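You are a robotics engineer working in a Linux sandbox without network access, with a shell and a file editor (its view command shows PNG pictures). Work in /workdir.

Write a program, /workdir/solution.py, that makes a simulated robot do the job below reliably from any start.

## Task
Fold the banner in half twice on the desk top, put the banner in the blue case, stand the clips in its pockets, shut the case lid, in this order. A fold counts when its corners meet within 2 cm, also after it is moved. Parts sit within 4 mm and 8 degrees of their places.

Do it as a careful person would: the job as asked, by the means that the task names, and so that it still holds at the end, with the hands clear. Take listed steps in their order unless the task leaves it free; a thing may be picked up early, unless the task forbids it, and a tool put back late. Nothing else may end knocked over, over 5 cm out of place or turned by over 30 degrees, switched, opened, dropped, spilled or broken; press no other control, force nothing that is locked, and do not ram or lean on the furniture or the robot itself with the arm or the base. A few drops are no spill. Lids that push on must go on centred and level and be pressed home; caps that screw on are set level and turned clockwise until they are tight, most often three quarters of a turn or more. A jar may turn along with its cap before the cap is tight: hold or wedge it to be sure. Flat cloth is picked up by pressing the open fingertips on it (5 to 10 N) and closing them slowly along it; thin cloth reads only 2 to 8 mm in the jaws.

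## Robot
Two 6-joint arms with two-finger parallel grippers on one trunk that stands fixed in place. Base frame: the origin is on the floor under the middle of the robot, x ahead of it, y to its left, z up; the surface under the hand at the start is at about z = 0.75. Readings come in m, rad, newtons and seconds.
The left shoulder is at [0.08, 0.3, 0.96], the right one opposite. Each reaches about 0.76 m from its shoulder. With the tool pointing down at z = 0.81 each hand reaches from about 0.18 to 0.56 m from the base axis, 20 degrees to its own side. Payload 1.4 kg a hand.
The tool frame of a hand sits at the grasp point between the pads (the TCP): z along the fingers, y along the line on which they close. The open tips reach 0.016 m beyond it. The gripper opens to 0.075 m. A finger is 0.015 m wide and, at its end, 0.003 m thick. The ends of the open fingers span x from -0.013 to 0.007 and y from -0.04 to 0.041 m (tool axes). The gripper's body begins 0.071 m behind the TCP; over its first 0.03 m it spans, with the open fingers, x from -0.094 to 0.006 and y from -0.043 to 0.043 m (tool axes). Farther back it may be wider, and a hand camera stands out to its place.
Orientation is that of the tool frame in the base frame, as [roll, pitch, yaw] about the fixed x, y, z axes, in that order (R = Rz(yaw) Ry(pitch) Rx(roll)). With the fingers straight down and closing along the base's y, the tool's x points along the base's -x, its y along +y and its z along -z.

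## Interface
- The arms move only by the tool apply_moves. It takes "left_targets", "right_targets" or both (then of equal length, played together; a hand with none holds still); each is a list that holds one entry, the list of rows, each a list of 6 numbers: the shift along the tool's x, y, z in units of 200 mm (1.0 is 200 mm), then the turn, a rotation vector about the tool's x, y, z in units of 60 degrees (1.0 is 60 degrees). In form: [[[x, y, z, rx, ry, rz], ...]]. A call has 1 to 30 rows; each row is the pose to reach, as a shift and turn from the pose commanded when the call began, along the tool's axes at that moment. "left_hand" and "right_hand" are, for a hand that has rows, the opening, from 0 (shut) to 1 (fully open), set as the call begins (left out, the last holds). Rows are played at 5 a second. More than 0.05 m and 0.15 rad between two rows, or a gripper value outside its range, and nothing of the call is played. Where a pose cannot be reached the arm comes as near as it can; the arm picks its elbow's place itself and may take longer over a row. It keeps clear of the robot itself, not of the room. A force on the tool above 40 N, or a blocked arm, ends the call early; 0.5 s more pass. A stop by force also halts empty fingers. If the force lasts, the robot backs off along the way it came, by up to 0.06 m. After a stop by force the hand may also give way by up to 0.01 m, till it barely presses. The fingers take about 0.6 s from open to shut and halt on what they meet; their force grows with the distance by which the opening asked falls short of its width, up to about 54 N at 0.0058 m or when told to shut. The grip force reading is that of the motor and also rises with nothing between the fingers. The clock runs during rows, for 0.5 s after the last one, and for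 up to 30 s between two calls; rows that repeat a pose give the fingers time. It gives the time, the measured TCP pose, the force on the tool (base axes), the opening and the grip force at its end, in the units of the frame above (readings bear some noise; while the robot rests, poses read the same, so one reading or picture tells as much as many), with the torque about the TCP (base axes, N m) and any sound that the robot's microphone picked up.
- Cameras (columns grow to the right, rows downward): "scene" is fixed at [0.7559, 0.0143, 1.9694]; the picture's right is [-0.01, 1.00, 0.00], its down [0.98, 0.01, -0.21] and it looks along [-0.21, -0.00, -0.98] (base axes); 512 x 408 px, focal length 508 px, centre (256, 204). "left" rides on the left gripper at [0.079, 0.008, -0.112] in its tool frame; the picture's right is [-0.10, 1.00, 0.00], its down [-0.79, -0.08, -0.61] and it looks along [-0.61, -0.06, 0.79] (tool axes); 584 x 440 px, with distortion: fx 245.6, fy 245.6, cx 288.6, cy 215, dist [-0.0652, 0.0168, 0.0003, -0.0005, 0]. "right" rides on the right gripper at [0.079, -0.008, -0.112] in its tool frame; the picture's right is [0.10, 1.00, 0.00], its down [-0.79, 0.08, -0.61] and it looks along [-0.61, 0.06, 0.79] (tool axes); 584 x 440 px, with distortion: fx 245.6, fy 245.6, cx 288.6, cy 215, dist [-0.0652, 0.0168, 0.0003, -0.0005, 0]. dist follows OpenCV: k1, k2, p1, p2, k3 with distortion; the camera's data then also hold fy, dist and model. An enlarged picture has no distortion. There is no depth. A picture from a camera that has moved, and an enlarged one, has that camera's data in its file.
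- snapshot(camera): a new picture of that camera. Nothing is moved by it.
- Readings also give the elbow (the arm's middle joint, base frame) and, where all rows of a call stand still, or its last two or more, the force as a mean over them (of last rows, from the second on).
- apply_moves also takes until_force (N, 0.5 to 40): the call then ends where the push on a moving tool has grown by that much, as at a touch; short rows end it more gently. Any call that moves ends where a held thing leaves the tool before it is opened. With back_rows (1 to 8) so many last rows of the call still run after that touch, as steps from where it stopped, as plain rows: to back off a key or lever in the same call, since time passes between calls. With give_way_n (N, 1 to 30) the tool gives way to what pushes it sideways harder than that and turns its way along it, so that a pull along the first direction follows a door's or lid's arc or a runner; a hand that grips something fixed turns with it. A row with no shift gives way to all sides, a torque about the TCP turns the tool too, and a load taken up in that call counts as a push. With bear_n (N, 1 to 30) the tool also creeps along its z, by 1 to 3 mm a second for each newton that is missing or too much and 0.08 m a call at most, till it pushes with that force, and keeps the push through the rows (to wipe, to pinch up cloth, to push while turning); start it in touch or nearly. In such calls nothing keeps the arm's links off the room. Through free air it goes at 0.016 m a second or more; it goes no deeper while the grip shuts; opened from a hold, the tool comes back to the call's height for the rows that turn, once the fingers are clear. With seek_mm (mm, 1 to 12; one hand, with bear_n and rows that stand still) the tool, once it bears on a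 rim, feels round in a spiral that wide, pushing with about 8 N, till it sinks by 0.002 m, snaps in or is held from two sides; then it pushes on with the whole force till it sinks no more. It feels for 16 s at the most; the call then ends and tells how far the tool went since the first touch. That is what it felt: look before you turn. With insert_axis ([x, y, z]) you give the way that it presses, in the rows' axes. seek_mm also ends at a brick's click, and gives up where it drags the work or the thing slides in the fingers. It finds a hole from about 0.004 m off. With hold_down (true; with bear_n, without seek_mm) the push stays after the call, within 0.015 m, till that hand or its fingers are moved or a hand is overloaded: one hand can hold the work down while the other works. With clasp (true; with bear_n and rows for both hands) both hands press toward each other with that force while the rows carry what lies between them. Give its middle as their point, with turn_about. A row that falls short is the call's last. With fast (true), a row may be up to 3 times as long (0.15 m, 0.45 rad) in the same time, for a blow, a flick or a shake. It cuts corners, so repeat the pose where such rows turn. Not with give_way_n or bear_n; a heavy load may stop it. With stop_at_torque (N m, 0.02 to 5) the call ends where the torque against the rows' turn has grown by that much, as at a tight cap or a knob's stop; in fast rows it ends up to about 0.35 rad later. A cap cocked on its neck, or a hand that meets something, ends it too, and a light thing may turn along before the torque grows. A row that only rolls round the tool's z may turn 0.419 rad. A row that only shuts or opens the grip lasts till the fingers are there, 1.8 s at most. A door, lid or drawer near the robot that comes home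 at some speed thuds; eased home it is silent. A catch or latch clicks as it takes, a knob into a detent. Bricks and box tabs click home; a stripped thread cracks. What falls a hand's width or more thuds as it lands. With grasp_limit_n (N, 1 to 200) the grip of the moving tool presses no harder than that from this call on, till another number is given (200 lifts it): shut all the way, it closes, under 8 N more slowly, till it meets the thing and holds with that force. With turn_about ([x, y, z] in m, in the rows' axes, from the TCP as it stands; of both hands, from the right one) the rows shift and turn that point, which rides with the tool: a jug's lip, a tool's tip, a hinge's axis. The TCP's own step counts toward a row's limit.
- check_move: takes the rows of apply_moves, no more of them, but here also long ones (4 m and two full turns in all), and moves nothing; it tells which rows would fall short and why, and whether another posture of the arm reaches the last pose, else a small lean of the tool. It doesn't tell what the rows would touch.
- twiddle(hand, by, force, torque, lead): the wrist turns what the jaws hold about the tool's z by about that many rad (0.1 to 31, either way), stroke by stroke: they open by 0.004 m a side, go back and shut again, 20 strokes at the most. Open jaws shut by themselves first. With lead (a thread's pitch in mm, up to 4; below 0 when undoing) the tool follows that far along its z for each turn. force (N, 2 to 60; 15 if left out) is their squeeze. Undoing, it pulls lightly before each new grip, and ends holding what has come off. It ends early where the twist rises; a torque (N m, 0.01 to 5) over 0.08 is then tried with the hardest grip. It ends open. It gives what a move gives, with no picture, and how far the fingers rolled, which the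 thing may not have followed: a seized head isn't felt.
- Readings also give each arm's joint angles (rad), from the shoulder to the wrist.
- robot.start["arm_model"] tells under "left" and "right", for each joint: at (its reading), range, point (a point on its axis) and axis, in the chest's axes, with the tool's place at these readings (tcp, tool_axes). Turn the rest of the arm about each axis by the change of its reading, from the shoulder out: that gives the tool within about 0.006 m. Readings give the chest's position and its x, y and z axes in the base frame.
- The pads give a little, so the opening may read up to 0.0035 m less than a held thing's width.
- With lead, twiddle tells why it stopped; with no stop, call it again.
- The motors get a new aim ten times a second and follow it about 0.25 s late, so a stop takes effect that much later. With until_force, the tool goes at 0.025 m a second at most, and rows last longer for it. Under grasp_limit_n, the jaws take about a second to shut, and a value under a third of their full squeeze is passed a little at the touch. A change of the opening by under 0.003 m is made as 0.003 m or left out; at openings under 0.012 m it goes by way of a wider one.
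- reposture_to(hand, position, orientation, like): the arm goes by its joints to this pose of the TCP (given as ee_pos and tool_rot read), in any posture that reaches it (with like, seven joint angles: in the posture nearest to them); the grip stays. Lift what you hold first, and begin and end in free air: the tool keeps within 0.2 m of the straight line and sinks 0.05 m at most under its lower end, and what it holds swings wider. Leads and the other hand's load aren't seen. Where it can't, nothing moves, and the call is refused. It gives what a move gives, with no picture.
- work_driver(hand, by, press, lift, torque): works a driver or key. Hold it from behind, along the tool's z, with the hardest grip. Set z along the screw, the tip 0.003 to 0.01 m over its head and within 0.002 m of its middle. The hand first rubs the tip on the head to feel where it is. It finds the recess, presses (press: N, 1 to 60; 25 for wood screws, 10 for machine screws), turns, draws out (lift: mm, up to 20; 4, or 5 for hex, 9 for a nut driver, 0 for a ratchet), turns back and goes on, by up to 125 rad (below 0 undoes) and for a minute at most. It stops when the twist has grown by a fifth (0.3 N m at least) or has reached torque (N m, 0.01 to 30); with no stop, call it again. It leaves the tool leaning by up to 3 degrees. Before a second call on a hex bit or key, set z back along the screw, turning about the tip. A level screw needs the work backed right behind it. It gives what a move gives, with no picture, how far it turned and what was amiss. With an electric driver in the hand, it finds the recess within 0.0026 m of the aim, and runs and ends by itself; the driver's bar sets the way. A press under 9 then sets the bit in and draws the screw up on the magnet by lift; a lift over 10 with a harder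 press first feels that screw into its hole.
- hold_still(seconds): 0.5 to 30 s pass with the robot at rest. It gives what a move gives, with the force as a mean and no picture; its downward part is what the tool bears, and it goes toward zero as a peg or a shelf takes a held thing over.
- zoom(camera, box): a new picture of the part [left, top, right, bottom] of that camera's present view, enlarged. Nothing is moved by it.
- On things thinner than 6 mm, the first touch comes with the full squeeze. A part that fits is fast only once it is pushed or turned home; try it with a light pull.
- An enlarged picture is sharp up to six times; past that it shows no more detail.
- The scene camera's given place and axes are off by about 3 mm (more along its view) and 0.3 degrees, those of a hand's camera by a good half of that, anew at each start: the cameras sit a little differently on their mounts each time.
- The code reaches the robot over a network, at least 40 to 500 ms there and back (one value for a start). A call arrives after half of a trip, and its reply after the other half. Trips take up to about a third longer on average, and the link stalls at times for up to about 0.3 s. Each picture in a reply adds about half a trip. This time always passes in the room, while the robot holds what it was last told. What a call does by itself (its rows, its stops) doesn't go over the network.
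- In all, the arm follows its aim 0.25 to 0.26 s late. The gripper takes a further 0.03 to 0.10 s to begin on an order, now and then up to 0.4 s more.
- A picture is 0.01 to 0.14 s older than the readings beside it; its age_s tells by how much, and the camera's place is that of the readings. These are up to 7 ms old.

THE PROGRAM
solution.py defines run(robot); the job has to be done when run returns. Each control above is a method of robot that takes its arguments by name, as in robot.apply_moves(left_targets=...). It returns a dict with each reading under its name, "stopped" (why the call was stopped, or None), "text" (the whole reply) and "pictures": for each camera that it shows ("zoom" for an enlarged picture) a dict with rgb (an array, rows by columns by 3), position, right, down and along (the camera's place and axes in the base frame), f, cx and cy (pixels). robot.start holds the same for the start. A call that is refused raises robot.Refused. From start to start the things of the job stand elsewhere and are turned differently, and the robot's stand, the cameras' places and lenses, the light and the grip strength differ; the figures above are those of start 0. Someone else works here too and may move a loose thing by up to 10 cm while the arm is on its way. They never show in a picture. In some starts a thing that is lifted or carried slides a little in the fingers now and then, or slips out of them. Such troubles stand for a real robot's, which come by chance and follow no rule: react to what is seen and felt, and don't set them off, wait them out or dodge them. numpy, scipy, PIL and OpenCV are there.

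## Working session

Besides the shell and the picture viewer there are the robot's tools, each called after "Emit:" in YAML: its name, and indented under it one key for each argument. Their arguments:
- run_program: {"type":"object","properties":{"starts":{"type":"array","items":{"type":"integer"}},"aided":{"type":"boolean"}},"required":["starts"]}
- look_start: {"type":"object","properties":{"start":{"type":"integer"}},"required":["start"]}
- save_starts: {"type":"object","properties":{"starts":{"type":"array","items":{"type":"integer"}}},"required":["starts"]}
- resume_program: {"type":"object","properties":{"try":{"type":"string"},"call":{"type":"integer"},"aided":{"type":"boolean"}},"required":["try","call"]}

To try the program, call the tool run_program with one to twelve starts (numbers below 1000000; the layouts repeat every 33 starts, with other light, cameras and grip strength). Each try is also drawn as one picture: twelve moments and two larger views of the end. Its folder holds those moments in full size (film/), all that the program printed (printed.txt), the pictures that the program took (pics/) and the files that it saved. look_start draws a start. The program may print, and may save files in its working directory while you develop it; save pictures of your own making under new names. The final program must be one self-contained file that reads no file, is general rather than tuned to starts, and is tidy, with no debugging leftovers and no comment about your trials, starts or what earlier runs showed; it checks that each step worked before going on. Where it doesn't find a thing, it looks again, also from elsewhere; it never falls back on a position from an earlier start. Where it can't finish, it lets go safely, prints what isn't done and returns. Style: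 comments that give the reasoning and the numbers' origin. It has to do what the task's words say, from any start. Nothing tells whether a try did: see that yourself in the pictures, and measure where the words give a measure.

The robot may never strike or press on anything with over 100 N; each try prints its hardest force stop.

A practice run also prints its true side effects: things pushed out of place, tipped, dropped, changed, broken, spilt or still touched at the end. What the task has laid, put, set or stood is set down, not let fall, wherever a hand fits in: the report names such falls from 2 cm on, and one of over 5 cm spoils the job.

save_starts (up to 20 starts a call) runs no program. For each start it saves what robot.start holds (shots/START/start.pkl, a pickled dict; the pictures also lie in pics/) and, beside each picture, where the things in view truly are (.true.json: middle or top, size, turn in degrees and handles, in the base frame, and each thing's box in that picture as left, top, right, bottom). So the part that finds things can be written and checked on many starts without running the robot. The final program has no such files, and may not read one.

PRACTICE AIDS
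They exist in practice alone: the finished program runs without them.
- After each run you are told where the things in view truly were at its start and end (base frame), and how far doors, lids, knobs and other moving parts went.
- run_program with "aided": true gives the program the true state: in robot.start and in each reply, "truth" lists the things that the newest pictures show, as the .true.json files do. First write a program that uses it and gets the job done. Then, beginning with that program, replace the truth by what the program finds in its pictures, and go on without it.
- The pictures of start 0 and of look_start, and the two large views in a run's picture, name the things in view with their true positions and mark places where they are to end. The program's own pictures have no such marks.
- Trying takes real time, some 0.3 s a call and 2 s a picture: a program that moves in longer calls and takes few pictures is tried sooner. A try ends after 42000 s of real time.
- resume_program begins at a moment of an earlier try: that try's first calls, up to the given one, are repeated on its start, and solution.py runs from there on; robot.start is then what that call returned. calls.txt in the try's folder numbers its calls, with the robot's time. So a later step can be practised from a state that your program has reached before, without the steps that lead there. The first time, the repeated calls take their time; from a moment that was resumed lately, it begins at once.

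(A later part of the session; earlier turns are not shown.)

```bash
cd /workdir; cat src/48_crew*
```

```text
# ---------------------------------------------------------------------------------------------
# Getting about
# ---------------------------------------------------------------------------------------------

TRAVEL_HEIGHT = 0.14  # of the TCP, clear of the case's walls, the clips and the crumpled banner
LID_ROOM = 0.035  # kept from the open lid: the arm's model and the lid's place are each good to about a centimetre


def raised(pose, by):
    return pose[0] + UP * by, pose[1]


class Crew:
    """Arms and eyes together: what every step of the job builds on."""

    def __init__(self, arms, eyes):
        self.arms, self.eyes = arms, eyes

    @property
    def case(self):
        return self.eyes.case

    @property
    def edge(self):
        """The desk's near edge, which the case stands a little way behind."""
        return self.eyes.first_case.place[0] - 0.175

    def route(self, hand, goal, height, pace):
        """Rows to a goal: up, round and down, swung aside and drawn back toward the robot as far as the open lid requires."""
        start, root = self.arms.aim[hand], np.append(ARM_ROOT[hand], 0)

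        def room(pose):
            return self.case.clearance(hand, pose, walls=False)

        def lifted(pose, least):
            return within_reach(hand, (np.append(pose[0][:2], max(pose[0][2], DESK_Z + least)), pose[1]), ELBOW_BENT)

        def corners_over(pose, swing, back):
            """Where the hand is free of what lies on the desk, where it is aloft, and where it has drawn back."""
            point, axes = lifted(pose, height)
            if swing and room((point, axes)) < 2 * LID_ROOM:
                aside = yawed(np.copysign(swing, outward(hand, point) - outward(hand, self.case.on_lid(LID_LENGTH / 2))))
                pose, point, axes = lifted(pose, 0.06), root + aside @ (point - root), aside @ axes
            out = (point - root) * [1, 1, 0]
            drawn = upright(hand, point - unit(out) * np.clip(norm(out) - 0.28, 0, back), yaw_of(axes)) if back else (point, axes)
            return pose, (point, axes), drawn

        def leg(a, b, speed, round_root):
            # The arm trails its rows and so cuts corners, which matters most beside the lid and on the way up and down.
            speed = min(speed, pace, 0.12 if min(room(a), room(b)) < LID_ROOM else speed)
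            count = int(np.ceil(stride(a, b) / (ROW_TIME * speed) - 0.01))
            shares = np.arange(1, count + 1) / max(count, 1)
            return [within_reach(hand, swung(hand, a, b, share) if round_root else blend(a, b, share)) for share in shares]

        best, least = None, np.inf
        for swing, back in product((0, 0.1, 0.2), (0, 0.06, 0.12, 0.2, 0.3)):
            corners = [start, *corners_over(start, swing, back), *corners_over(goal, swing, back)[::-1], goal]
            legs = zip(corners, corners[1:], (0.22, 0.22, 0.3, 0.42, 0.3, 0.18, 0.18), np.arange(7) == 3)
            rows = [row for part in legs for row in leg(*part)] + [within_reach(hand, goal)]
            lacks = np.maximum([LID_ROOM - room(pose) for pose in rows], 0)
            if not lacks.any():
                return rows
            # One row more weighs as much as a row that lacks 4 mm.
            cost = lacks @ lacks + 0.004**2 * len(rows)
            if cost < least:
                best, least = rows, cost
        log('TIGHT ROUTE', hand, mm([room(pose) for pose in [start] + best]))
        return best

    def travel(self, goals, gaps=None, height=TRAVEL_HEIGHT, wait=0, pace=0.5):
        rows = {hand: self.route(hand, goal, height, pace) for hand, goal in goals.items()}
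        return self.arms.play(self.in_turn(rows) if len(rows) == 2 else rows, gaps, wait)

    def in_turn(self, rows):
        """Both hands' rows, with one hand setting off later if the arms would otherwise meet on the way."""
        def room(rows):
            count = max(map(len, rows.values()))
            return min(between_arms({hand: poses[min(k, len(poses) - 1)] for hand, poses in rows.items()}) for k in range(count))

        orders = [{**rows, hand: [self.arms.aim[hand]] * delay + rows[hand]} for delay in (0, 3, 6, 12, 24) for hand in HANDS]
        return max(orders, key=lambda order: round(min(room(order), ARM_ROOM + 0.01), 2))

    def make_way(self):
        """The left hand steps aside: once the robot reckons the arms too near each other, it refuses even to lift them."""
        point, axes = self.arms.aim["left"]
        self.arms.go("left", within_reach("left", (point + [0, 0.05, 0.01], axes)), speed=0.1)

    def park(self, hands=HANDS):
        """Draw the hands back; should that be stopped, they go one by one. A sticking joint may leave a hand a little off."""
        def is_away(hand, by):
            return stride(self.arms.aim[hand], PARKED[hand]) > by

        for group in [hands] + [[hand] for hand in 4 * tuple(hands)]:
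            away = {hand: PARKED[hand] for hand in group if is_away(hand, 0.01 if group is hands else 0.04)}
            if away and FELL_SHORT in (self.travel(away) or "") and "left" in hands and is_away("left", 0.1):
                self.make_way()
        for hand in hands:
            if is_away(hand, 0.04):
                raise Trouble(f"the {hand} arm is blocked")
            self.arms.regain(hand)

    def other_views(self):
        """Pictures of the desk from the hands, for what the scene camera doesn't show. They start and end parked."""
        for hand, ys in (("left", (0.55, 0.25)), ("right", (-0.4, -0.1))):
            for y in ys:
                self.arms.go(hand, looking_pose(hand, at([0.25, y], 0.28), at([0.48, y], 0)), speed=0.3, wait=1)
                camera = self.eyes.from_hand(hand)
                self.arms.go(hand, PARKED[hand], speed=0.3)
                yield camera

    def locate_case(self):
        """Find the case: where it was, else anywhere, else with the hands' cameras."""
        eyes = self.eyes
        if self.case and eyes.check_case(self.case):
            return
        if not (eyes.find_case(eyes.scene()) or any(map(eyes.find_case, self.other_views()))):
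            raise Trouble("the open case is not to be seen")
```

```bash
cd /workdir; cat src/50_cloth*
```

```text
# ---------------------------------------------------------------------------------------------
# Handling cloth
# ---------------------------------------------------------------------------------------------

PINCH_DEPTH = 0.02  # the arm gives about 0.4 N for each millimetre, so this presses with some 8 N
LAYER = 0.002  # the height of the cloth as it lies
# The jaws read up to 1 mm on nothing, about 2 mm on a pleat of one layer, 3 mm on one of two, and 12 mm if its top is flat.
PINCHED, TWO_LAYERS, WEDGED = 0.0011, 0.0025, 0.007
GATHERED = 0.036  # the banner bends no finer than every 21 mm, so a pleat takes up 42 mm; this leaves its foot a little open
NIP_HEIGHT = 0.0065  # of the fingertips over the flat cloth while they take a pleat that stands: well clear of the one, low on the other
SWING = 0.115  # of a shake: about the longest row that the arm takes
HANG_BACK = 0.065  # the banner hangs this far before the place to which its lower edge is drawn
# Kinds of pinch: the angle from a tip's inward direction at which the fingers best close, how far off that they may be,
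# and what a radian off costs. Closing along an edge raises a pleat, which runs in from that edge as a fold does.
ROUGH = (0.0, 1.4, 1.0)
SPIKE = (np.pi / 2, 1.6, 1.5)
PLEAT = (np.pi / 2, 0.25, 5.0)
MIDDLE = (np.pi / 2, 0.1, 0.0)
PLEAT_INSET = 0.016  # the fingers' middle keeps this far inside an edge along which they close
# Openings: a small pinch takes no other layer of a heap along, a larger one more surely raises a loop from flat cloth.
ON_HEAP, ON_TIP, ON_FLAT = 0.04, 0.048, 0.06


class Pinch:
    """A way for a hand to pinch the cloth at a tip of its outline.

    One fingertip stands on the cloth, the other on the desk just outside it. The hand follows inward as they close,
    so the first stays where it is and the second pushes all layers up between them.
    Closing across a tip, the hand stays where it is.
    """

    def __init__(self, hand, tip, yaw, tilt, opening):
        self.hand, self.tip, self.yaw, self.tilt, self.opening = hand, tip, yaw, tilt, opening
        closing = across(heading(yaw))
        self.closing = closing if closing @ tip.inward >= 0 else -closing
        straight = self.closing @ tip.inward
        self.scoop = min(1.0, np.sqrt(2) * straight) if straight > 0.25 else 0.0
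        aside = min(PLEAT_INSET / np.sin(tip.angle / 2), 0.024) * (tip.inward - straight * self.closing)
        # The outer finger starts 7 mm outside the edge that it pushes.
        self.inset = self.scoop * (opening / 2 - 0.007) * self.closing + aside
        self.sweep = self.scoop * opening / 2 * self.closing
        self.cost = 0.0
        self.shift, self.depth = np.zeros(2), 0.0  # how far aside and down the hand aims while it presses
        self.floor = 0.0  # the height that its fingertips read meanwhile
        self.stroke = GATHERED  # by how much the pressing fingers shut to raise a pleat

    @property
    def anchor(self):
        """The place on the cloth that the fingertips hold."""
        return self.tip.place + self.inset + self.sweep

    def keep_behind(self, edge):
        """Move in so that no finger goes over the desk's edge, where it would catch. Returns by how much."""
        short = max(0.0, edge + 0.015 + abs(self.closing[0]) * self.opening / 2 - self.tip.place[0] - self.inset[0])
        self.inset = self.inset + [short, 0]
        return short

    def pose(self, rise, shift=(0, 0), shut=0.0):
        """The pose with the fingertips this far above the desk, once the fingers have shut by that share."""
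        # The inner fingertip stands higher by a layer, so that the outer one stays on the desk.
        lean = self.scoop * LAYER / max(self.opening * (1 - shut), 0.02)
        axes = turn(np.append(-across(self.closing), 0) * lean) @ tool(self.yaw, self.tilt)
        return at(self.tip.place + self.inset + shift + shut * self.sweep, rise) - TIP * axes[:, 2], axes


class Grasp:
    """Both hands holding the banner: their axes in a lane along x, how far left of its middle each is, the cloth's drop."""

    def __init__(self, axes, lefts, drop):
        self.axes, self.lefts, self.drop = axes, lefts, drop

    @classmethod
    def of(cls, pinches, drop):
        """The grasp that keeps these pinches as they are to the cloth."""
        end = Lane.behind([p.tip for p in pinches])
        return cls({p.hand: tool(p.yaw - end.slant, p.tilt) for p in pinches},
                   {p.hand: (p.anchor - end.origin) @ end.left - 0.001 * SIDE[p.hand] for p in pinches}, drop)

    @property
    def span(self):
        return self.lefts["left"] - self.lefts["right"]

    def spanning(self, span):
        return Grasp(self.axes, {hand: left + SIDE[hand] * (span - self.span) / 2 for hand, left in self.lefts.items()}, self.drop)

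    def turned(self, slant, lean):
        return {hand: yawed(slant) @ turn([0, lean, 0]) @ axes for hand, axes in self.axes.items()}

    def poses(self, lane, ahead, height, lean=0.0):
        """The hands' poses at a station: this far along a lane and above the desk, the wrists leaning ahead by so much."""
        return both_at({hand: at(lane.point(ahead, left), height) for hand, left in self.lefts.items()}, self.turned(lane.slant, lean))


class ClothPlanner(Crew):
    """Chooses pinches and lanes that the arms can manage. Costs count roughly in radians of awkwardness."""

    def pinch_choices(self, hand, tip, opening, kind=None):
        """The pinches that the arm can make at a tip, best first. A narrow tip is simply taken between the fingers."""
        best, leeway, price = kind or (ROUGH if tip.angle > np.radians(50) else SPIKE)
        out, choices = outward(hand, tip.place), []
        askews = [askew for askew in np.arange(-7, 9) * np.pi / 16 if abs(abs(askew) - best) < leeway]
        for askew, side in product(askews, (-1, 1)):
            yaw, off = out + wrap(bearing(tip.inward) + askew + side * np.pi / 2 - out), abs(askew) - best
            for tilt in (0, 0.15, 0.3, 0.45, 0.6, 0.75, -0.2, -0.4) if abs(yaw - out) < JOINT_HIGH[5] else ():
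                pinch = Pinch(hand, tip, yaw, tilt, opening)
                pinch.cost = price * abs(off) + 0.2 * abs(yaw - out) + 2 * abs(tilt) + 40 * pinch.keep_behind(self.edge)
                if self.can_make(pinch):
                    choices.append(pinch)
        return sorted(choices, key=lambda pinch: pinch.cost)

    def can_make(self, pinch):
        hand, down = pinch.hand, pinch.pose(0)
        return (all(joint_room(hand, *pose) > 0.08 for pose in (pinch.pose(-0.015, shut=1), pinch.pose(0.04), down))
                and off_trunk(hand, pinch.pose(-PINCH_DEPTH)) > TRUNK_ROOM - 0.005 and self.case.clearance(hand, down) > 0.01
                and off_desk(hand, down) > 0.008
                and min(self.case.clearance(hand, pose, walls=False) for pose in (down, pinch.pose(0.1))) > 0.03)

    def pairs(self, tips, *how):
        """The two hands' pinches at these tips that leave room between the arms, best first, one for each pair of yaws."""
        choices, yaws = [self.pinch_choices(hand, tip, *how) for hand, tip in zip(HANDS, tips)], set()
        for pair in sorted(product(*choices), key=pinching_cost)[:1500]:
            if (pair[0].yaw, pair[1].yaw) not in yaws and all(
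                    between_arms({p.hand: p.pose(rise, shut=shut) for p in pair}) > ARM_ROOM for rise, shut in ((0, 1), (0.05, 0))):
                yaws.add((pair[0].yaw, pair[1].yaw))
                yield pair

    def best_pair(self, ends, *how):
        """The best pinches at any of these pairs of tips, or None."""
        return min((pair for tips in ends for pair in islice(self.pairs(tips, *how), 1)), key=pinching_cost, default=None)

    def lanes(self, widths, depth, slants, backs=(0.06,)):
        """Lanes between the case and the row of clips for a cloth with this near and far width and this depth.

        It stays behind the desk's edge by one of backs, and as far from the robot's beam, which the hands' cameras would meet.
        """
        beside, lanes = self.case.place[1] + CASE_HALF, []
        for slant, back in product(slants, backs):
            spots = np.array([Lane([0, 0], slant).point(ahead, side * width / 2) for ahead, width in zip((0, depth), widths) for side in (1, -1)])
            for apart in np.arange(0.025, max(0.59 - np.ptp(spots[:, 1]), 0.05), 0.03):
                origin = [max(self.edge, 0.23) + back, beside + apart] - spots.min(0)
                lanes.append(Lane(origin, slant, 12 * max(0.0, 0.08 - apart) + 0.2 * abs(slant)))
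        return sorted(lanes, key=lambda lane: lane.cost)

    def strain(self, grasp, lane, ahead, height, lean=0.0):
        """What a station costs: much where room is lacking, and a little where the hands have to leave the grasp's axes."""
        poses = grasp.poses(lane, ahead, height, lean)
        lacks, bent = [ARM_ROOM - between_arms(poses)], 0.0
        for hand, axes in grasp.turned(lane.slant, lean).items():
            pose = poses[hand]
            lacks += [TRUNK_ROOM - off_trunk(hand, pose), 0.012 - off_desk(hand, pose), 0.1 * (0.05 - joint_room(hand, *pose)),
                      0.03 - self.case.clearance(hand, pose, walls=False), 0.015 - self.case.clearance(hand, pose)]
            bent += norm(turn_between(pose[1], axes))
        return 200 * np.maximum(lacks, 0).sum() + bent * (1.5 if height < 0.03 else 0.2)

    def best_lane(self, grasp, lanes, stations, onward, least=np.inf):
        """The cheapest lane, or None if none costs under least, and its cost.

        For a lane, stations gives those on the way to it, and onward the cost of the next step there.
        """
        best = None
        for lane in lanes:
            cost = lane.cost
            for station in stations(lane):
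                cost += self.strain(grasp, *station) if cost < least else 0
            cost += onward(lane) if cost < least else 0
            if cost < least:
                best, least = lane, cost
        return best, least


def pinching_cost(pinches):
    return sum(pinch.cost for pinch in pinches) if pinches else 10.0


class ClothHands(ClothPlanner):
    """The moves that spreading, folding and stowing have in common."""

    def holds(self, hand, least=0.0004):
        """Whether the jaws are shut on cloth; a pinch may have crept down to its last layer."""
        return least < self.arms.gap(hand) < 0.025

    def look(self):
        self.park()
        views = map(self.eyes.banner, chain([None], self.other_views()))
        view = next((view for view in views if view.found), None)
        if view is None:
            raise Trouble("the banner is not to be seen on the desk")
        dbg_view(view, self)
        return view

    def hover(self, pinches):
        """Bring the opened fingers over the places of these pinches. Returns whether they got there."""
        return not self.travel({p.hand: p.pose(0.04) for p in pinches}, {p.hand: p.opening for p in pinches}, 0.12, wait=1)

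    def pinch(self, pinch):
        """Make this pinch; if it comes up empty or wedged, it is made once more, larger. Returns whether it holds."""
        arms, hand = self.arms, pinch.hand
        if not self.hover([pinch]):
            return False
        stopped = self.press_and_close(pinch)
        if not (stopped or PINCHED < arms.gap(hand) < WEDGED):
            vars(pinch).update(vars(Pinch(hand, pinch.tip, pinch.yaw, pinch.tilt, min(pinch.opening + 0.015, FULL_GAP))))
            pinch.inset = pinch.inset + 0.012 * pinch.tip.inward
            pinch.keep_behind(self.edge)
            arms.grip({hand: pinch.opening})
            arms.go(hand, pinch.pose(0.04), speed=0.1, wait=1)
            self.press_and_close(pinch)
        return self.holds(hand, PINCHED)

    def press(self, pinches):
        """Press the fingertips down from just above. Returns why it was stopped, if it was."""
        arms = self.arms
        stopped = arms.follow({p.hand: [p.pose(0.014)] for p in pinches}, 0.1, wait=1)
        for p in pinches:
            # Going on the same way, the joints keep the same lag, so what is off here can be taken out on the way down.
            lag = p.pose(0.014)[0] - arms.pose(p.hand)[0]
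            p.shift, p.depth = lag[:2], PINCH_DEPTH - min(lag[2], 0)
        # Any faster, the touch itself can read as 40 N.
        return stopped or arms.follow({p.hand: [p.pose(-p.depth, p.shift)] for p in pinches}, 0.04)

    def gather(self, pinches, shares):
        """Press the fingertips down and shut them in steps, by these shares. Returns why it was stopped, if it was."""
        stopped = self.press(pinches)
        dbg_pinch(self, pinches, 'press')
        for share in () if stopped else shares:
            stopped = self.arms.play({p.hand: [p.pose(-p.depth, p.shift, share)] for p in pinches},
                                     {p.hand: p.opening * (1 - share) for p in pinches}, grasp_limit_n=30)
            stopped = None if stopped and LOST in stopped else stopped
            if stopped:
                break
        dbg_pinch(self, pinches, 'shut')
        return stopped

    def press_and_close(self, pinch):
        """From just above: press, shut the fingers and lift a little. Returns why it was stopped, if it was."""
        stopped = self.gather([pinch], (1 / 3, 2 / 3, 1))
        self.arms.go(pinch.hand, pinch.pose(0.025, shut=1), gap=0, speed=0.12, wait=1, despite=FALSE_ALARMS + (LOST,))
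        dbg_pinch(self, [pinch], 'up')
        return stopped

    def pleat(self, pinches):
        """Raise a pleat in flat cloth at each of these pinches and take it. Returns whether all hands hold one.

        Pressing fingers that shut all the way would push its sides over each other, and one would end up the longer.
        So they gather only as much as stands up well, rise off the flat cloth and take it by its sides.
        """
        if not self.hover(pinches) or self.gather(pinches, np.array([0.5, 1]) * pinches[0].stroke / pinches[0].opening):
            return False
        for p in pinches:
            # The pleat stands between the fingers, wherever these have drifted to.
            off = self.arms.pose(p.hand)[0] - p.pose(0)[0]
            p.inset, p.sweep, p.floor = p.inset + off[:2], np.zeros(2), off[2]
        return self.nip(pinches)

    def nip(self, pinches):
        """Shut the fingers on the pleats that stand between them; where one is missed, once more and lower."""
        arms, empty = self.arms, pinches
        for height in (NIP_HEIGHT, NIP_HEIGHT / 3):
            gaps = {p.hand: p.opening - p.stroke for p in empty}
            arms.follow({p.hand: [p.pose(p.floor + height)] for p in empty}, 0.06, gaps, despite=FALSE_ALARMS + (LOST,))
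            arms.settle(gaps, 0.002, 3)
            dbg_nip(self, empty, 'risen')
            arms.grip(dict.fromkeys(gaps, 0.0), despite=(LOST,))
            dbg_nip(self, empty, 'nipped')
            empty = [p for p in empty if not self.holds(p.hand, PINCHED)]
            if not empty:
                return all(arms.gap(p.hand) < WEDGED for p in pinches)
        return False

    def release(self, ways, opening=0.06):
        """Open the fingers, each hand going its way meanwhile so that the pinched loop can unroll there, and lift them."""
        arms, starts = self.arms, dict(self.arms.aim)
        for share in (0.5, 1):
            # Where the closing line slopes, the hand rises by what the lower finger would sink.
            shifts = {hand: share * opening / 2 * np.append(way, abs(starts[hand][1][2, 1])) for hand, way in ways.items()}
            arms.play({hand: [within_reach(hand, (starts[hand][0] + shift, starts[hand][1]), ELBOW_BENT)] for hand, shift in shifts.items()},
                      dict.fromkeys(ways, share * opening), despite=FALSE_ALARMS + (LOST,))
        arms.follow({hand: [within_reach(hand, raised(arms.aim[hand], 0.05), ELBOW_BENT)] for hand in ways}, 0.1)

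    def let_go(self):
        """Set down what the hands hold, in the middle of the free desk if it hangs from them, and draw them back."""
        arms = self.arms
        holding = [hand for hand in HANDS if self.holds(hand)]
        if any(fingertips(arms.pose(hand))[2] > DESK_Z + 0.045 for hand in holding):
            self.park([hand for hand in HANDS if hand not in holding])
            lane = Lane([max(self.edge + 0.1, 0.32), self.case.place[1] + 0.38], 0.0)
            height = max(arms.aim[hand][0][2] for hand in holding) - DESK_Z
            grasp = Grasp(dict.fromkeys(HANDS, POINTING_DOWN), {hand: 0.11 * SIDE[hand] for hand in HANDS}, height)
            path = [grasp.poses(lane, 0.12 * (1 - share), share * height + 0.015) for share in (0.8, 0.4, 0)]
            arms.follow({hand: [poses[hand] for poses in path] for hand in holding}, 0.2)
        shut = [hand for hand in HANDS if arms.gap(hand) < 0.025 and stride(arms.aim[hand], PARKED[hand]) > 0.04]
        if shut:
            arms.grip(dict.fromkeys(shut, 0.04))
        self.park()

    def carry(self, stations, speed=0.2, **options):
        """Both hands through a list of pairs of poses. Returns whether both still hold."""
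        stopped = self.arms.follow({hand: [station[hand] for station in stations] for hand in HANDS}, speed, **options)
        return not stopped and all(map(self.holds, HANDS))

    def span(self):
        return norm(fingertips(self.arms.pose("left")) - fingertips(self.arms.pose("right")))

    def hands_lane(self):
        """The lane that starts midway between the hands, square to the line through them."""
        left, right = (fingertips(self.arms.aim[hand])[:2] for hand in HANDS)
        return Lane((left + right) / 2, wrap(bearing(left - right) - np.pi / 2))

    def hang(self, grasp, lane, ahead, height, speed=0.25):
        """Lift what both hands hold off the desk to a station, turning the pair as they go. Returns whether they hold."""
        starts = [fingertips(self.arms.aim[hand]) for hand in HANDS]
        middle, slant = (starts[0] + starts[1]) / 2, self.hands_lane().slant
        goal = at(lane.point(ahead, np.mean(list(grasp.lefts.values()))), height)
        spans = [norm((starts[0] - starts[1])[:2]), grasp.span]
        before = {hand: yawed(-slant) @ self.arms.aim[hand][1] for hand in HANDS}
        stations = []
        for share in np.linspace(0, 1, 7)[1:]:
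            # The pair turns before it is high, where the forearms would be in each other's way.
            turned = min(1.0, 1.5 * share)
            way = Lane((middle + (goal - middle) * share)[:2], slant + (lane.slant - slant) * turned)
            axes = {hand: turn(turn_between(before[hand], grasp.axes[hand]) * turned) @ before[hand] for hand in HANDS}
            lefts = {hand: SIDE[hand] * np.interp(share, [0, 1], spans) / 2 for hand in HANDS}
            stations.append(Grasp(axes, lefts, 0).poses(way, 0, middle[2] - DESK_Z + (goal[2] - middle[2]) * share**0.8))
        return self.carry(stations, speed)

    def shake(self, swings):
        """Rows to and fro are near the second sway of the hanging cloth: it whips, and layers that cling fall open."""
        rows = {hand: [within_reach(hand, (self.arms.aim[hand][0] + swing * share, self.arms.aim[hand][1]))
                       for share in (1, 0) * 5] for hand, swing in swings.items()}
        return not self.arms.play(rows, wait=8) and all(map(self.holds, swings))

    def shake_out(self, lane):
        return self.shake({hand: np.append(SWING * lane.ahead - 0.005 * SIDE[hand] * lane.left, -0.02) for hand in HANDS})
```

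```bash
cd /workdir; cat src/55_spread*
```

```text
# ---------------------------------------------------------------------------------------------
# Spreading the banner out
# ---------------------------------------------------------------------------------------------

DIAGONAL = np.hypot(LONG, SHORT)
GRIP_INSET = 0.02  # a pinched corner is held about this far in
DROPS = {LONG: SHORT - GRIP_INSET, DIAGONAL: LONG * SHORT / DIAGONAL}
APEX_ASIDE = (LONG**2 - SHORT**2) / (2 * DIAGONAL)  # of the free corners from the diagonal's middle
PLEAT_HEIGHT = 0.017  # of the cloth that stands between the fingers
HEM = 0.042  # a pleat this far behind a corner leaves the corner itself free
PATIENCE = 1800  # seconds after which the banner is given up; spreading and folding it once take about 400
BEAM_X, BEAM_HEIGHT = 0.163, 0.125  # the front of the beam that carries the arms, and how far over the desk a hand clears it


def length_held(span):
    """Which of the banner's lengths is taken to lie between hands that have it taut this far apart."""
    return DIAGONAL if span > LONG - 0.01 else LONG


class Spreader(ClothHands):
    """Opens the heap out: by a corner, then by the diagonal, then by a long side.

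    Each time the banner is hung and laid down again, the part that hung lowest trails behind, smooth and easy to take.
    """

    def __init__(self, arms, eyes):
        super().__init__(arms, eyes)
        self.tried = []
        self.front_outside = None  # which way round the banner has been folded before, if it has

    def draw_heap_from(self, place, view):
        """Pinch the heap from above near a place, lift that part and set it down farther off along the desk."""
        inward, way = unit(view.middle - place), [0, np.sign(view.middle[1] - place[1]), 0]
        choices = self.pinch_choices("left", Tip.side(place + 0.045 * inward, inward), ON_TIP)
        log('DRAW HEAP', mm(place), len(choices))
        if choices and self.pinch(choices[0]):
            point, axes = choices[0].pose(0, shut=1)
            self.arms.go("left", *((point + np.multiply(way, off) + [0, 0, rise], axes) for off, rise in ((0.01, 0.07), (0.1, 0.07), (0.1, 0.025))))
        self.let_go()

    def take_any(self, view):
        """Pinch the tip that is most like a corner. Returns the hand that holds it, or None."""
        def unlikeness(tip):
            return tip.angle - 5 * norm(tip.place - view.middle)

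        tips = sorted(view.tips, key=unlikeness)[:4] + [view.tip_toward([-1, side]) for side in (-1, 0, 1)]
        choices = [choice for tip, hand in product(tips, HANDS) for choice in self.pinch_choices(hand, tip, ON_HEAP)[:1]]
        # A tip that has been tried in vain gives way to another.
        pinch = min(choices, default=None, key=lambda choice: unlikeness(choice.tip) + 0.3 * choice.cost + 0.3 * (choice.hand == "right")
                    + sum(norm(choice.tip.place - place) < 0.03 for place in self.tried))
        if pinch is None:
            raise Trouble("the banner is out of reach")
        self.tried.append(pinch.tip.place)
        return pinch.hand if self.pinch(pinch) else None

    def take_upper(self, view):
        """Pinch the folded banner from above, till the fingers have its upper layer alone. Returns the hand, or None.

        Taken at a tip, it would be held by all layers and stay folded however it hangs.
        """
        room = ndimage.distance_transform_edt(view.mask)
        places, tried = view.chart.points[room > 0.7 * room.max()][::10, :2], [view.middle]
        for thickest in (TWO_LAYERS, TWO_LAYERS, FULL_GAP):
            tried.append(max(places, key=lambda place: min(norm(place - other) for other in tried)))
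            # The first fold's crease lies on the far side; a finger that slid away from it would draw the lower layer along.
            tip = Tip.side(tried[-1] - [ON_TIP / 2, 0], heading(0))
            pinch = min((choice for hand in HANDS for choice in self.pinch_choices(hand, tip, ON_TIP)[:1]),
                        key=lambda choice: choice.cost + 0.3 * (choice.hand == "right"), default=None)
            if pinch and self.pinch(pinch) and self.arms.gap(pinch.hand) < thickest:
                return pinch.hand
            self.let_go()
        return None

    def take_trailing(self, hand, expected, most_unlike):
        """Pinch the corner that trails about there, while the other hand keeps its hold. Returns whether that worked."""
        other = self.arms.aim[OTHER[hand]]

        def unlikeness(tip):
            return 10 * norm(tip.place - expected.place) + abs(wrap(bearing(tip.inward) - bearing(expected.inward))) + max(tip.angle - 1.7, 0)

        def tip_in(view):
            dbg_view(view, self)
            tips = view.tips + [view.tip_toward(-expected.inward)] if view.found else []
            return min((tip for tip in tips if view.seen[tip.index] and unlikeness(tip) < most_unlike), key=unlikeness, default=None)

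        self.park([hand])
        tip = tip_in(self.eyes.banner())
        if tip is None:
            # The arm that holds may hide it from the scene camera.
            above = at(np.maximum(expected.place - [0.03, 0], [0.29, -1]), 0.2)
            hovers = [upright(hand, above, outward(hand, above) + twist) for twist in (0, 0.4, -0.4, 0.8, -0.8)]
            hover = max(hovers, key=lambda pose: round(min(between_arms({hand: pose, OTHER[hand]: other}), 2 * ARM_ROOM), 2))
            if not self.travel({hand: hover}, {hand: FULL_GAP}, 0.12, wait=2):
                tip = tip_in(self.eyes.banner_near(hand, expected.place, LAYER, 0.22))
        if tip is None:
            return False
        log('trailing', hand[0], 'exp', mm(expected.place), 'off', mm(tip.place - expected.place), 'from holder', mm(norm(tip.place - other[0][:2])), round(unlikeness(tip), 1))
        choices = [choice for choice in self.pinch_choices(hand, tip, ON_TIP)[:40] if all(
            between_arms({hand: choice.pose(rise), OTHER[hand]: other}) > ARM_ROOM for rise in (0, 0.1))]
        return bool(choices) and self.pinch(choices[0])

    def take_tail(self, holder):
        """Hung by any point, the banner's lowest point is a corner: lay that down sideways for the other hand to take."""
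        arms, way = self.arms, np.array([0.0, SIDE[holder]])
        # Clear of the case, and where one hand can hold it high and the other reach it.
        beside = self.case.place[1]
        y = max(beside + 0.19, -0.13) if holder == "left" else np.clip(beside + 0.4, 0.03, 0.22)
        place = np.array([max(self.edge + 0.12, 0.36), y])

        def station(point, height, lean=0.0):
            # Leaning the way it goes, the hand leaves room over the tail.
            axes = turn(np.append(across(way), 0) * lean) @ tool(outward(holder, point))
            return fingertips_at(holder, at(point, height), axes)

        midway = (fingertips(arms.aim[holder])[:2] + place + 0.1 * way) / 2
        if arms.go(holder, station(midway, 0.3), station(place, 0.53), speed=0.3, wait=2):
            return False
        if not self.shake({holder: np.append(SWING * way, -0.03)}):
            return False
        dbg_hung(self, 'single', holder)
        path = [station(place + along * way, height, lean) for along, height, lean in ((0.1, 0.42, 0), (0.26, 0.28, 0.3), (0.38, 0.2, 0.6))]
        if arms.go(holder, *path, speed=0.3) or not self.holds(holder):
            return False
        return self.take_trailing(OTHER[holder], Tip.square(place + 0.04 * way, way), 3.2)

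    @property
    def overhang(self):
        """How far before the desk's edge the banner is let down."""
        return min((self.edge - BEAM_X) * 0.6, 0.05)

    def hanging_lane(self):
        """Where the banner can hang and be shaken clear of the case and of the robot."""
        return Lane([max(self.edge + 0.07, 0.31), max(self.case.place[1] + 0.39, 0.0)], 0.0)

    def stretch(self, grasp):
        """Lift the banner with both hands and draw it taut. Returns the grasp as it is then, or None."""
        lane, height = self.hanging_lane(), grasp.drop + 0.06
        if not self.hang(grasp, lane, -HANG_BACK, height):
            return None
        # The arms are soft: where the hands no longer follow, the cloth is taut.
        while grasp.span < DIAGONAL and grasp.span - self.span() < 0.022:
            grasp = grasp.spanning(grasp.span + 0.025)
            if not self.carry([grasp.poses(lane, -HANG_BACK, height)], 0.1):
                return None
        log('taut', mm(self.span() - 0.008)); dbg_hung(self, 'taut')
        return grasp.spanning(self.span() - 0.008)

    def stretch_corners(self, span):
        """The same for hands that hold a corner each and start this far apart."""
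        aim = self.arms.aim
        slant = self.hands_lane().slant
        # Hands that point nearly along their arms take least room; a twisted grip does no harm at this stage.
        yaws = {hand: outward(hand, point) + wrap(yaw_of(axes) - outward(hand, point)) for hand, (point, axes) in aim.items()}
        axes = {hand: tool(np.clip(yaws[hand] - slant + 0.4 * SIDE[hand], -0.7, 0.7) - 0.4 * SIDE[hand]) for hand in HANDS}
        grasp = self.stretch(Grasp(axes, {hand: SIDE[hand] * span / 2 for hand in HANDS}, DROPS[LONG]))
        if grasp and length_held(grasp.span) == DIAGONAL:
            # So far apart, the right hand comes down beside the lid; turned like this, its body leaves that 3 cm of room.
            axes["right"] = tool(max(yaw_of(axes["right"]), 0.9))
        return grasp and Grasp(axes, grasp.lefts, DROPS[length_held(grasp.span)])

    def leave_to(self, holder):
        """The other hand lets go of the hanging banner."""
        self.arms.grip({OTHER[holder]: 0.05})
        self.park([OTHER[holder]])

    def take_diagonal(self, holder):
        """Each hand in turn takes the lowest corner, till the two hold opposite ones. Returns the grasp, or None."""
        # Good holds on the diagonal measured 0.46 to 0.49 m; in the end a worse one will do.
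        for least in (0.45, 0.44, 0.41, 0.0):
            grasp = self.take_tail(holder) and self.stretch_corners(0.33)
            if not grasp or grasp.span > least:
                return grasp
            holder = OTHER[holder]
            self.leave_to(holder)

    @lru_cache(None)
    def ease_when_flat(self, x, y, ahead):
        """What it costs to take the banner this far behind its near edge, which is laid to (x, y) or comes to lie a little beyond."""
        lanes = Lane([x, y], 0.0), Lane([x + 0.02, y + 0.01], 0.07)
        return np.mean([pinching_cost(self.best_pair([lane.sides(ahead, LONG)], ON_FLAT, PLEAT)) for lane in lanes])

    def plan_lay(self, grasp, next_pinches):
        """The best lane in which to lay the banner down, away from the robot, to be pinched next at these depths."""
        widths = (LONG, LONG) if length_held(grasp.span) == LONG else (0, grasp.span)
        lane, cost = self.best_lane(grasp, self.lanes(widths, grasp.drop, [0.0], (0.035, 0.06, 0.085)), lambda lane: [(lane, grasp.drop, 0.012)],
                                    lambda lane: sum(self.ease_when_flat(*lane.origin, ahead) for ahead in next_pinches))
        log('lane', mm(lane.origin), round(lane.slant, 2), 'cost', round(cost, 1))
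        return lane

    def lay(self, grasp, next_pinches):
        """Shake the banner and lay it down. Returns the lane, or None.

        Its lower edge goes down between the robot and the desk and is drawn up over the desk's edge,
        which opens corners that are bent under.
        """
        lane, drop = self.plan_lay(grasp, next_pinches), grasp.drop
        aloft = Lane([self.hanging_lane().origin[0], lane.origin[1]], 0.0)
        if not (self.carry([grasp.poses(aloft, -HANG_BACK, drop + 0.07)]) and self.shake_out(aloft)):
            return None
        dbg_hung(self, 'shaken')
        brink = self.edge - lane.origin[0]
        gap = brink - self.overhang
        stations = [(gap, drop - 0.08), (brink + 0.05, drop - 0.11), (0.6 * drop, 0.07), (drop - 0.035, 0.03), (drop, 0.012)]
        laid = (self.carry([grasp.poses(lane, gap, drop + 0.04)], 0.12, wait=5)
                and self.carry([grasp.poses(lane, *station) for station in stations], [0.12, 0.12, 0.15, 0.12, 0.08]))
        return lane if laid else None

    def upper_corner(self, lane):
        """For the banner laid down by its diagonal: the hand on whose side the upper layer's free corner lies, and about where.

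        Only one face is printed, with a stripe along each short side, so just one of the two layers shows a stripe:
        the upper one if the middle, where they overlap, shows print too.
        """
        view = self.eyes.banner()
        if view.found:
            lane = Lane(lane.point(lane.local(view.line - lane.origin)[:, 0].min()), lane.slant)
        striped = max(HANDS, key=lambda hand: view.printed(lane, (0, 0.1), sorted([0.02 * SIDE[hand], 0.25 * SIDE[hand]])))
        hand = striped if view.printed(lane, (0.13, 0.3), (-0.08, 0.08)) > PRINTED else OTHER[striped]
        dbg_view(view, self); log('upper', hand, 'striped', striped, round(view.printed(lane, (0.13, 0.3), (-0.08, 0.08)), 2))
        return hand, Tip.square(lane.point(0.015, SIDE[hand] * APEX_ASIDE), lane.ahead)

    def open_out(self, holder):
        """Lift what a hand has pinched and lay it down by a long side. A hand that took the lower layer's corner would twist it."""
        grasp = holder and self.take_diagonal(holder)
        for _ in range(3):
            by_side = grasp and length_held(grasp.span) == LONG
            lane = grasp and self.lay(grasp, [HEM] if by_side else [])
            if not lane:
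                break
            if by_side:
                self.release(dict.fromkeys(HANDS, 0.6 * lane.ahead), 0.05)
                break
            taker, corner = self.upper_corner(lane)
            self.release({taker: 0.6 * lane.ahead}, 0.05)
            grasp = self.take_trailing(taker, corner, 2.4) and self.stretch_corners(0.27)
            if grasp and grasp.span < SHORT + 0.01:
                self.leave_to(OTHER[taker])
                grasp = self.take_diagonal(OTHER[taker])
        self.let_go()

    def turn_over(self, pinches):
        """Lay the banner down anew by the pleats behind its near corners, so that its far edge trails and is drawn flat.

        A pinched corner stays creased; these are only turned up in a hem, which falls open when it next hangs.
        """
        grasp = self.stretch(Grasp.of(pinches, SHORT - HEM - PLEAT_HEIGHT))
        lane = grasp and self.lay(grasp, [HEM, SHORT / 2])
        if lane:
            self.release(dict.fromkeys(HANDS, lane.ahead), 0.04)
        self.let_go()
        return bool(lane)

    def measure(self, slant=0.0):
        """The banner as a sheet, from a picture that it fills."""
        line = self.look().line
        low, high = line.min(0) - 0.03, line.max(0) + 0.03
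        return Sheet(BannerView(self.eyes.desk(low, high), low, high), slant)

    @staticmethod
    def is_open(sheet):
        """Whether the banner lies in one layer but for its edges, with a long side toward the robot."""
        return (sheet.view.area > 0.55 * LONG * SHORT and -0.06 < sheet.width - LONG < 0.02
                and all(55 < np.degrees(corner.angle) < 130 for corner in sheet.near))

    @staticmethod
    def is_smooth(sheet, most_lack):
        """Whether its near edge has its whole length and two whole corners."""
        return sheet.width > LONG - 0.012 and all(corner.lack < most_lack and 80 < np.degrees(corner.angle) < 103 for corner in sheet.near)

    def unfold(self):
        """If the banner lies as a strip, take its upper layer by two pleats and turn it over. Returns whether that was done."""
        strip = self.measure()
        is_strip = abs(strip.width - LONG) < 0.07 and np.abs(strip.depths - SHORT / 2).max() < 0.04
        # The fingers keep off the sides, where the lower layer may stick out.
        tips = [Tip.side(tip.place + 0.01 * tip.inward, tip.inward) for tip in strip.on_sides(HEM)] if is_strip else []
        pinches = tips and self.best_pair([tips], ON_FLAT, PLEAT)
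        log('UNFOLD', bool(pinches))
        if not pinches:
            return False
        for p in pinches:
            # The far finger stays where it is: it would draw the lower layer along by the crease.
            p.sweep = 0.65 * ON_FLAT * strip.ahead
        self.pleat(pinches)
        holders = [hand for hand in HANDS if PINCHED < self.arms.gap(hand) < TWO_LAYERS]
        if len(holders) == 2:
            return self.turn_over(pinches)
        if holders:
            self.leave_to(holders[0])
            self.open_out(holders[0])
        self.let_go()
        return False

    def spread(self, make_room, folded):
        """Returns the sheet once both long edges in turn have lain smooth toward the robot.

        A corner that is turned in on top outlasts all turns, but the first fold draws it over the desk's edge.
        So after three turns a smooth near edge will do.
        """
        turns, smooth, self.tried = 0, folded and self.unfold(), []
        while self.arms.state["time"] < PATIENCE:
            make_room(self.draw_heap_from)
            sheet = self.measure(); dbg_sheet(self, sheet)
            # Blur takes up to 5 mm off a whole corner; one that is turned in lacks 11 mm or more.
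            was_smooth, smooth = smooth, self.is_open(sheet) and self.is_smooth(sheet, 0.007 + 0.001 * turns)
            # A fold leaves its crease: with the other face up, that is a valley just where a pleat has to rise.
            right_way_up = self.front_outside in (None, sheet.shows_front()) or turns > 4
            # A deeper hem would reach the middle, where the fingers pinch next.
            if smooth and (was_smooth or turns > 2) and right_way_up and sheet.depths.min() > SHORT - HEM - 0.02:
                return sheet
            pinches = (turns < 6 or smooth and turns < 9) and self.is_open(sheet) and self.best_pair([sheet.on_sides(HEM)], ON_FLAT, PLEAT)
            log('ROUND', 'turn' if pinches else 'diagonal', smooth if pinches else folded, 'front' if sheet.shows_front() else 'back')
            if pinches:
                turned = self.pleat(pinches) and self.turn_over(pinches)
                turns, smooth, folded = turns + 1, smooth and turned, False
                self.let_go()
            else:
                self.open_out((self.take_upper if folded else self.take_any)(self.look()))
                # Should it not lie open now, the other way of taking it up is tried.
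                turns, smooth, folded = 0, False, not folded
        raise Trouble("the banner would not lie or fold neatly")
```

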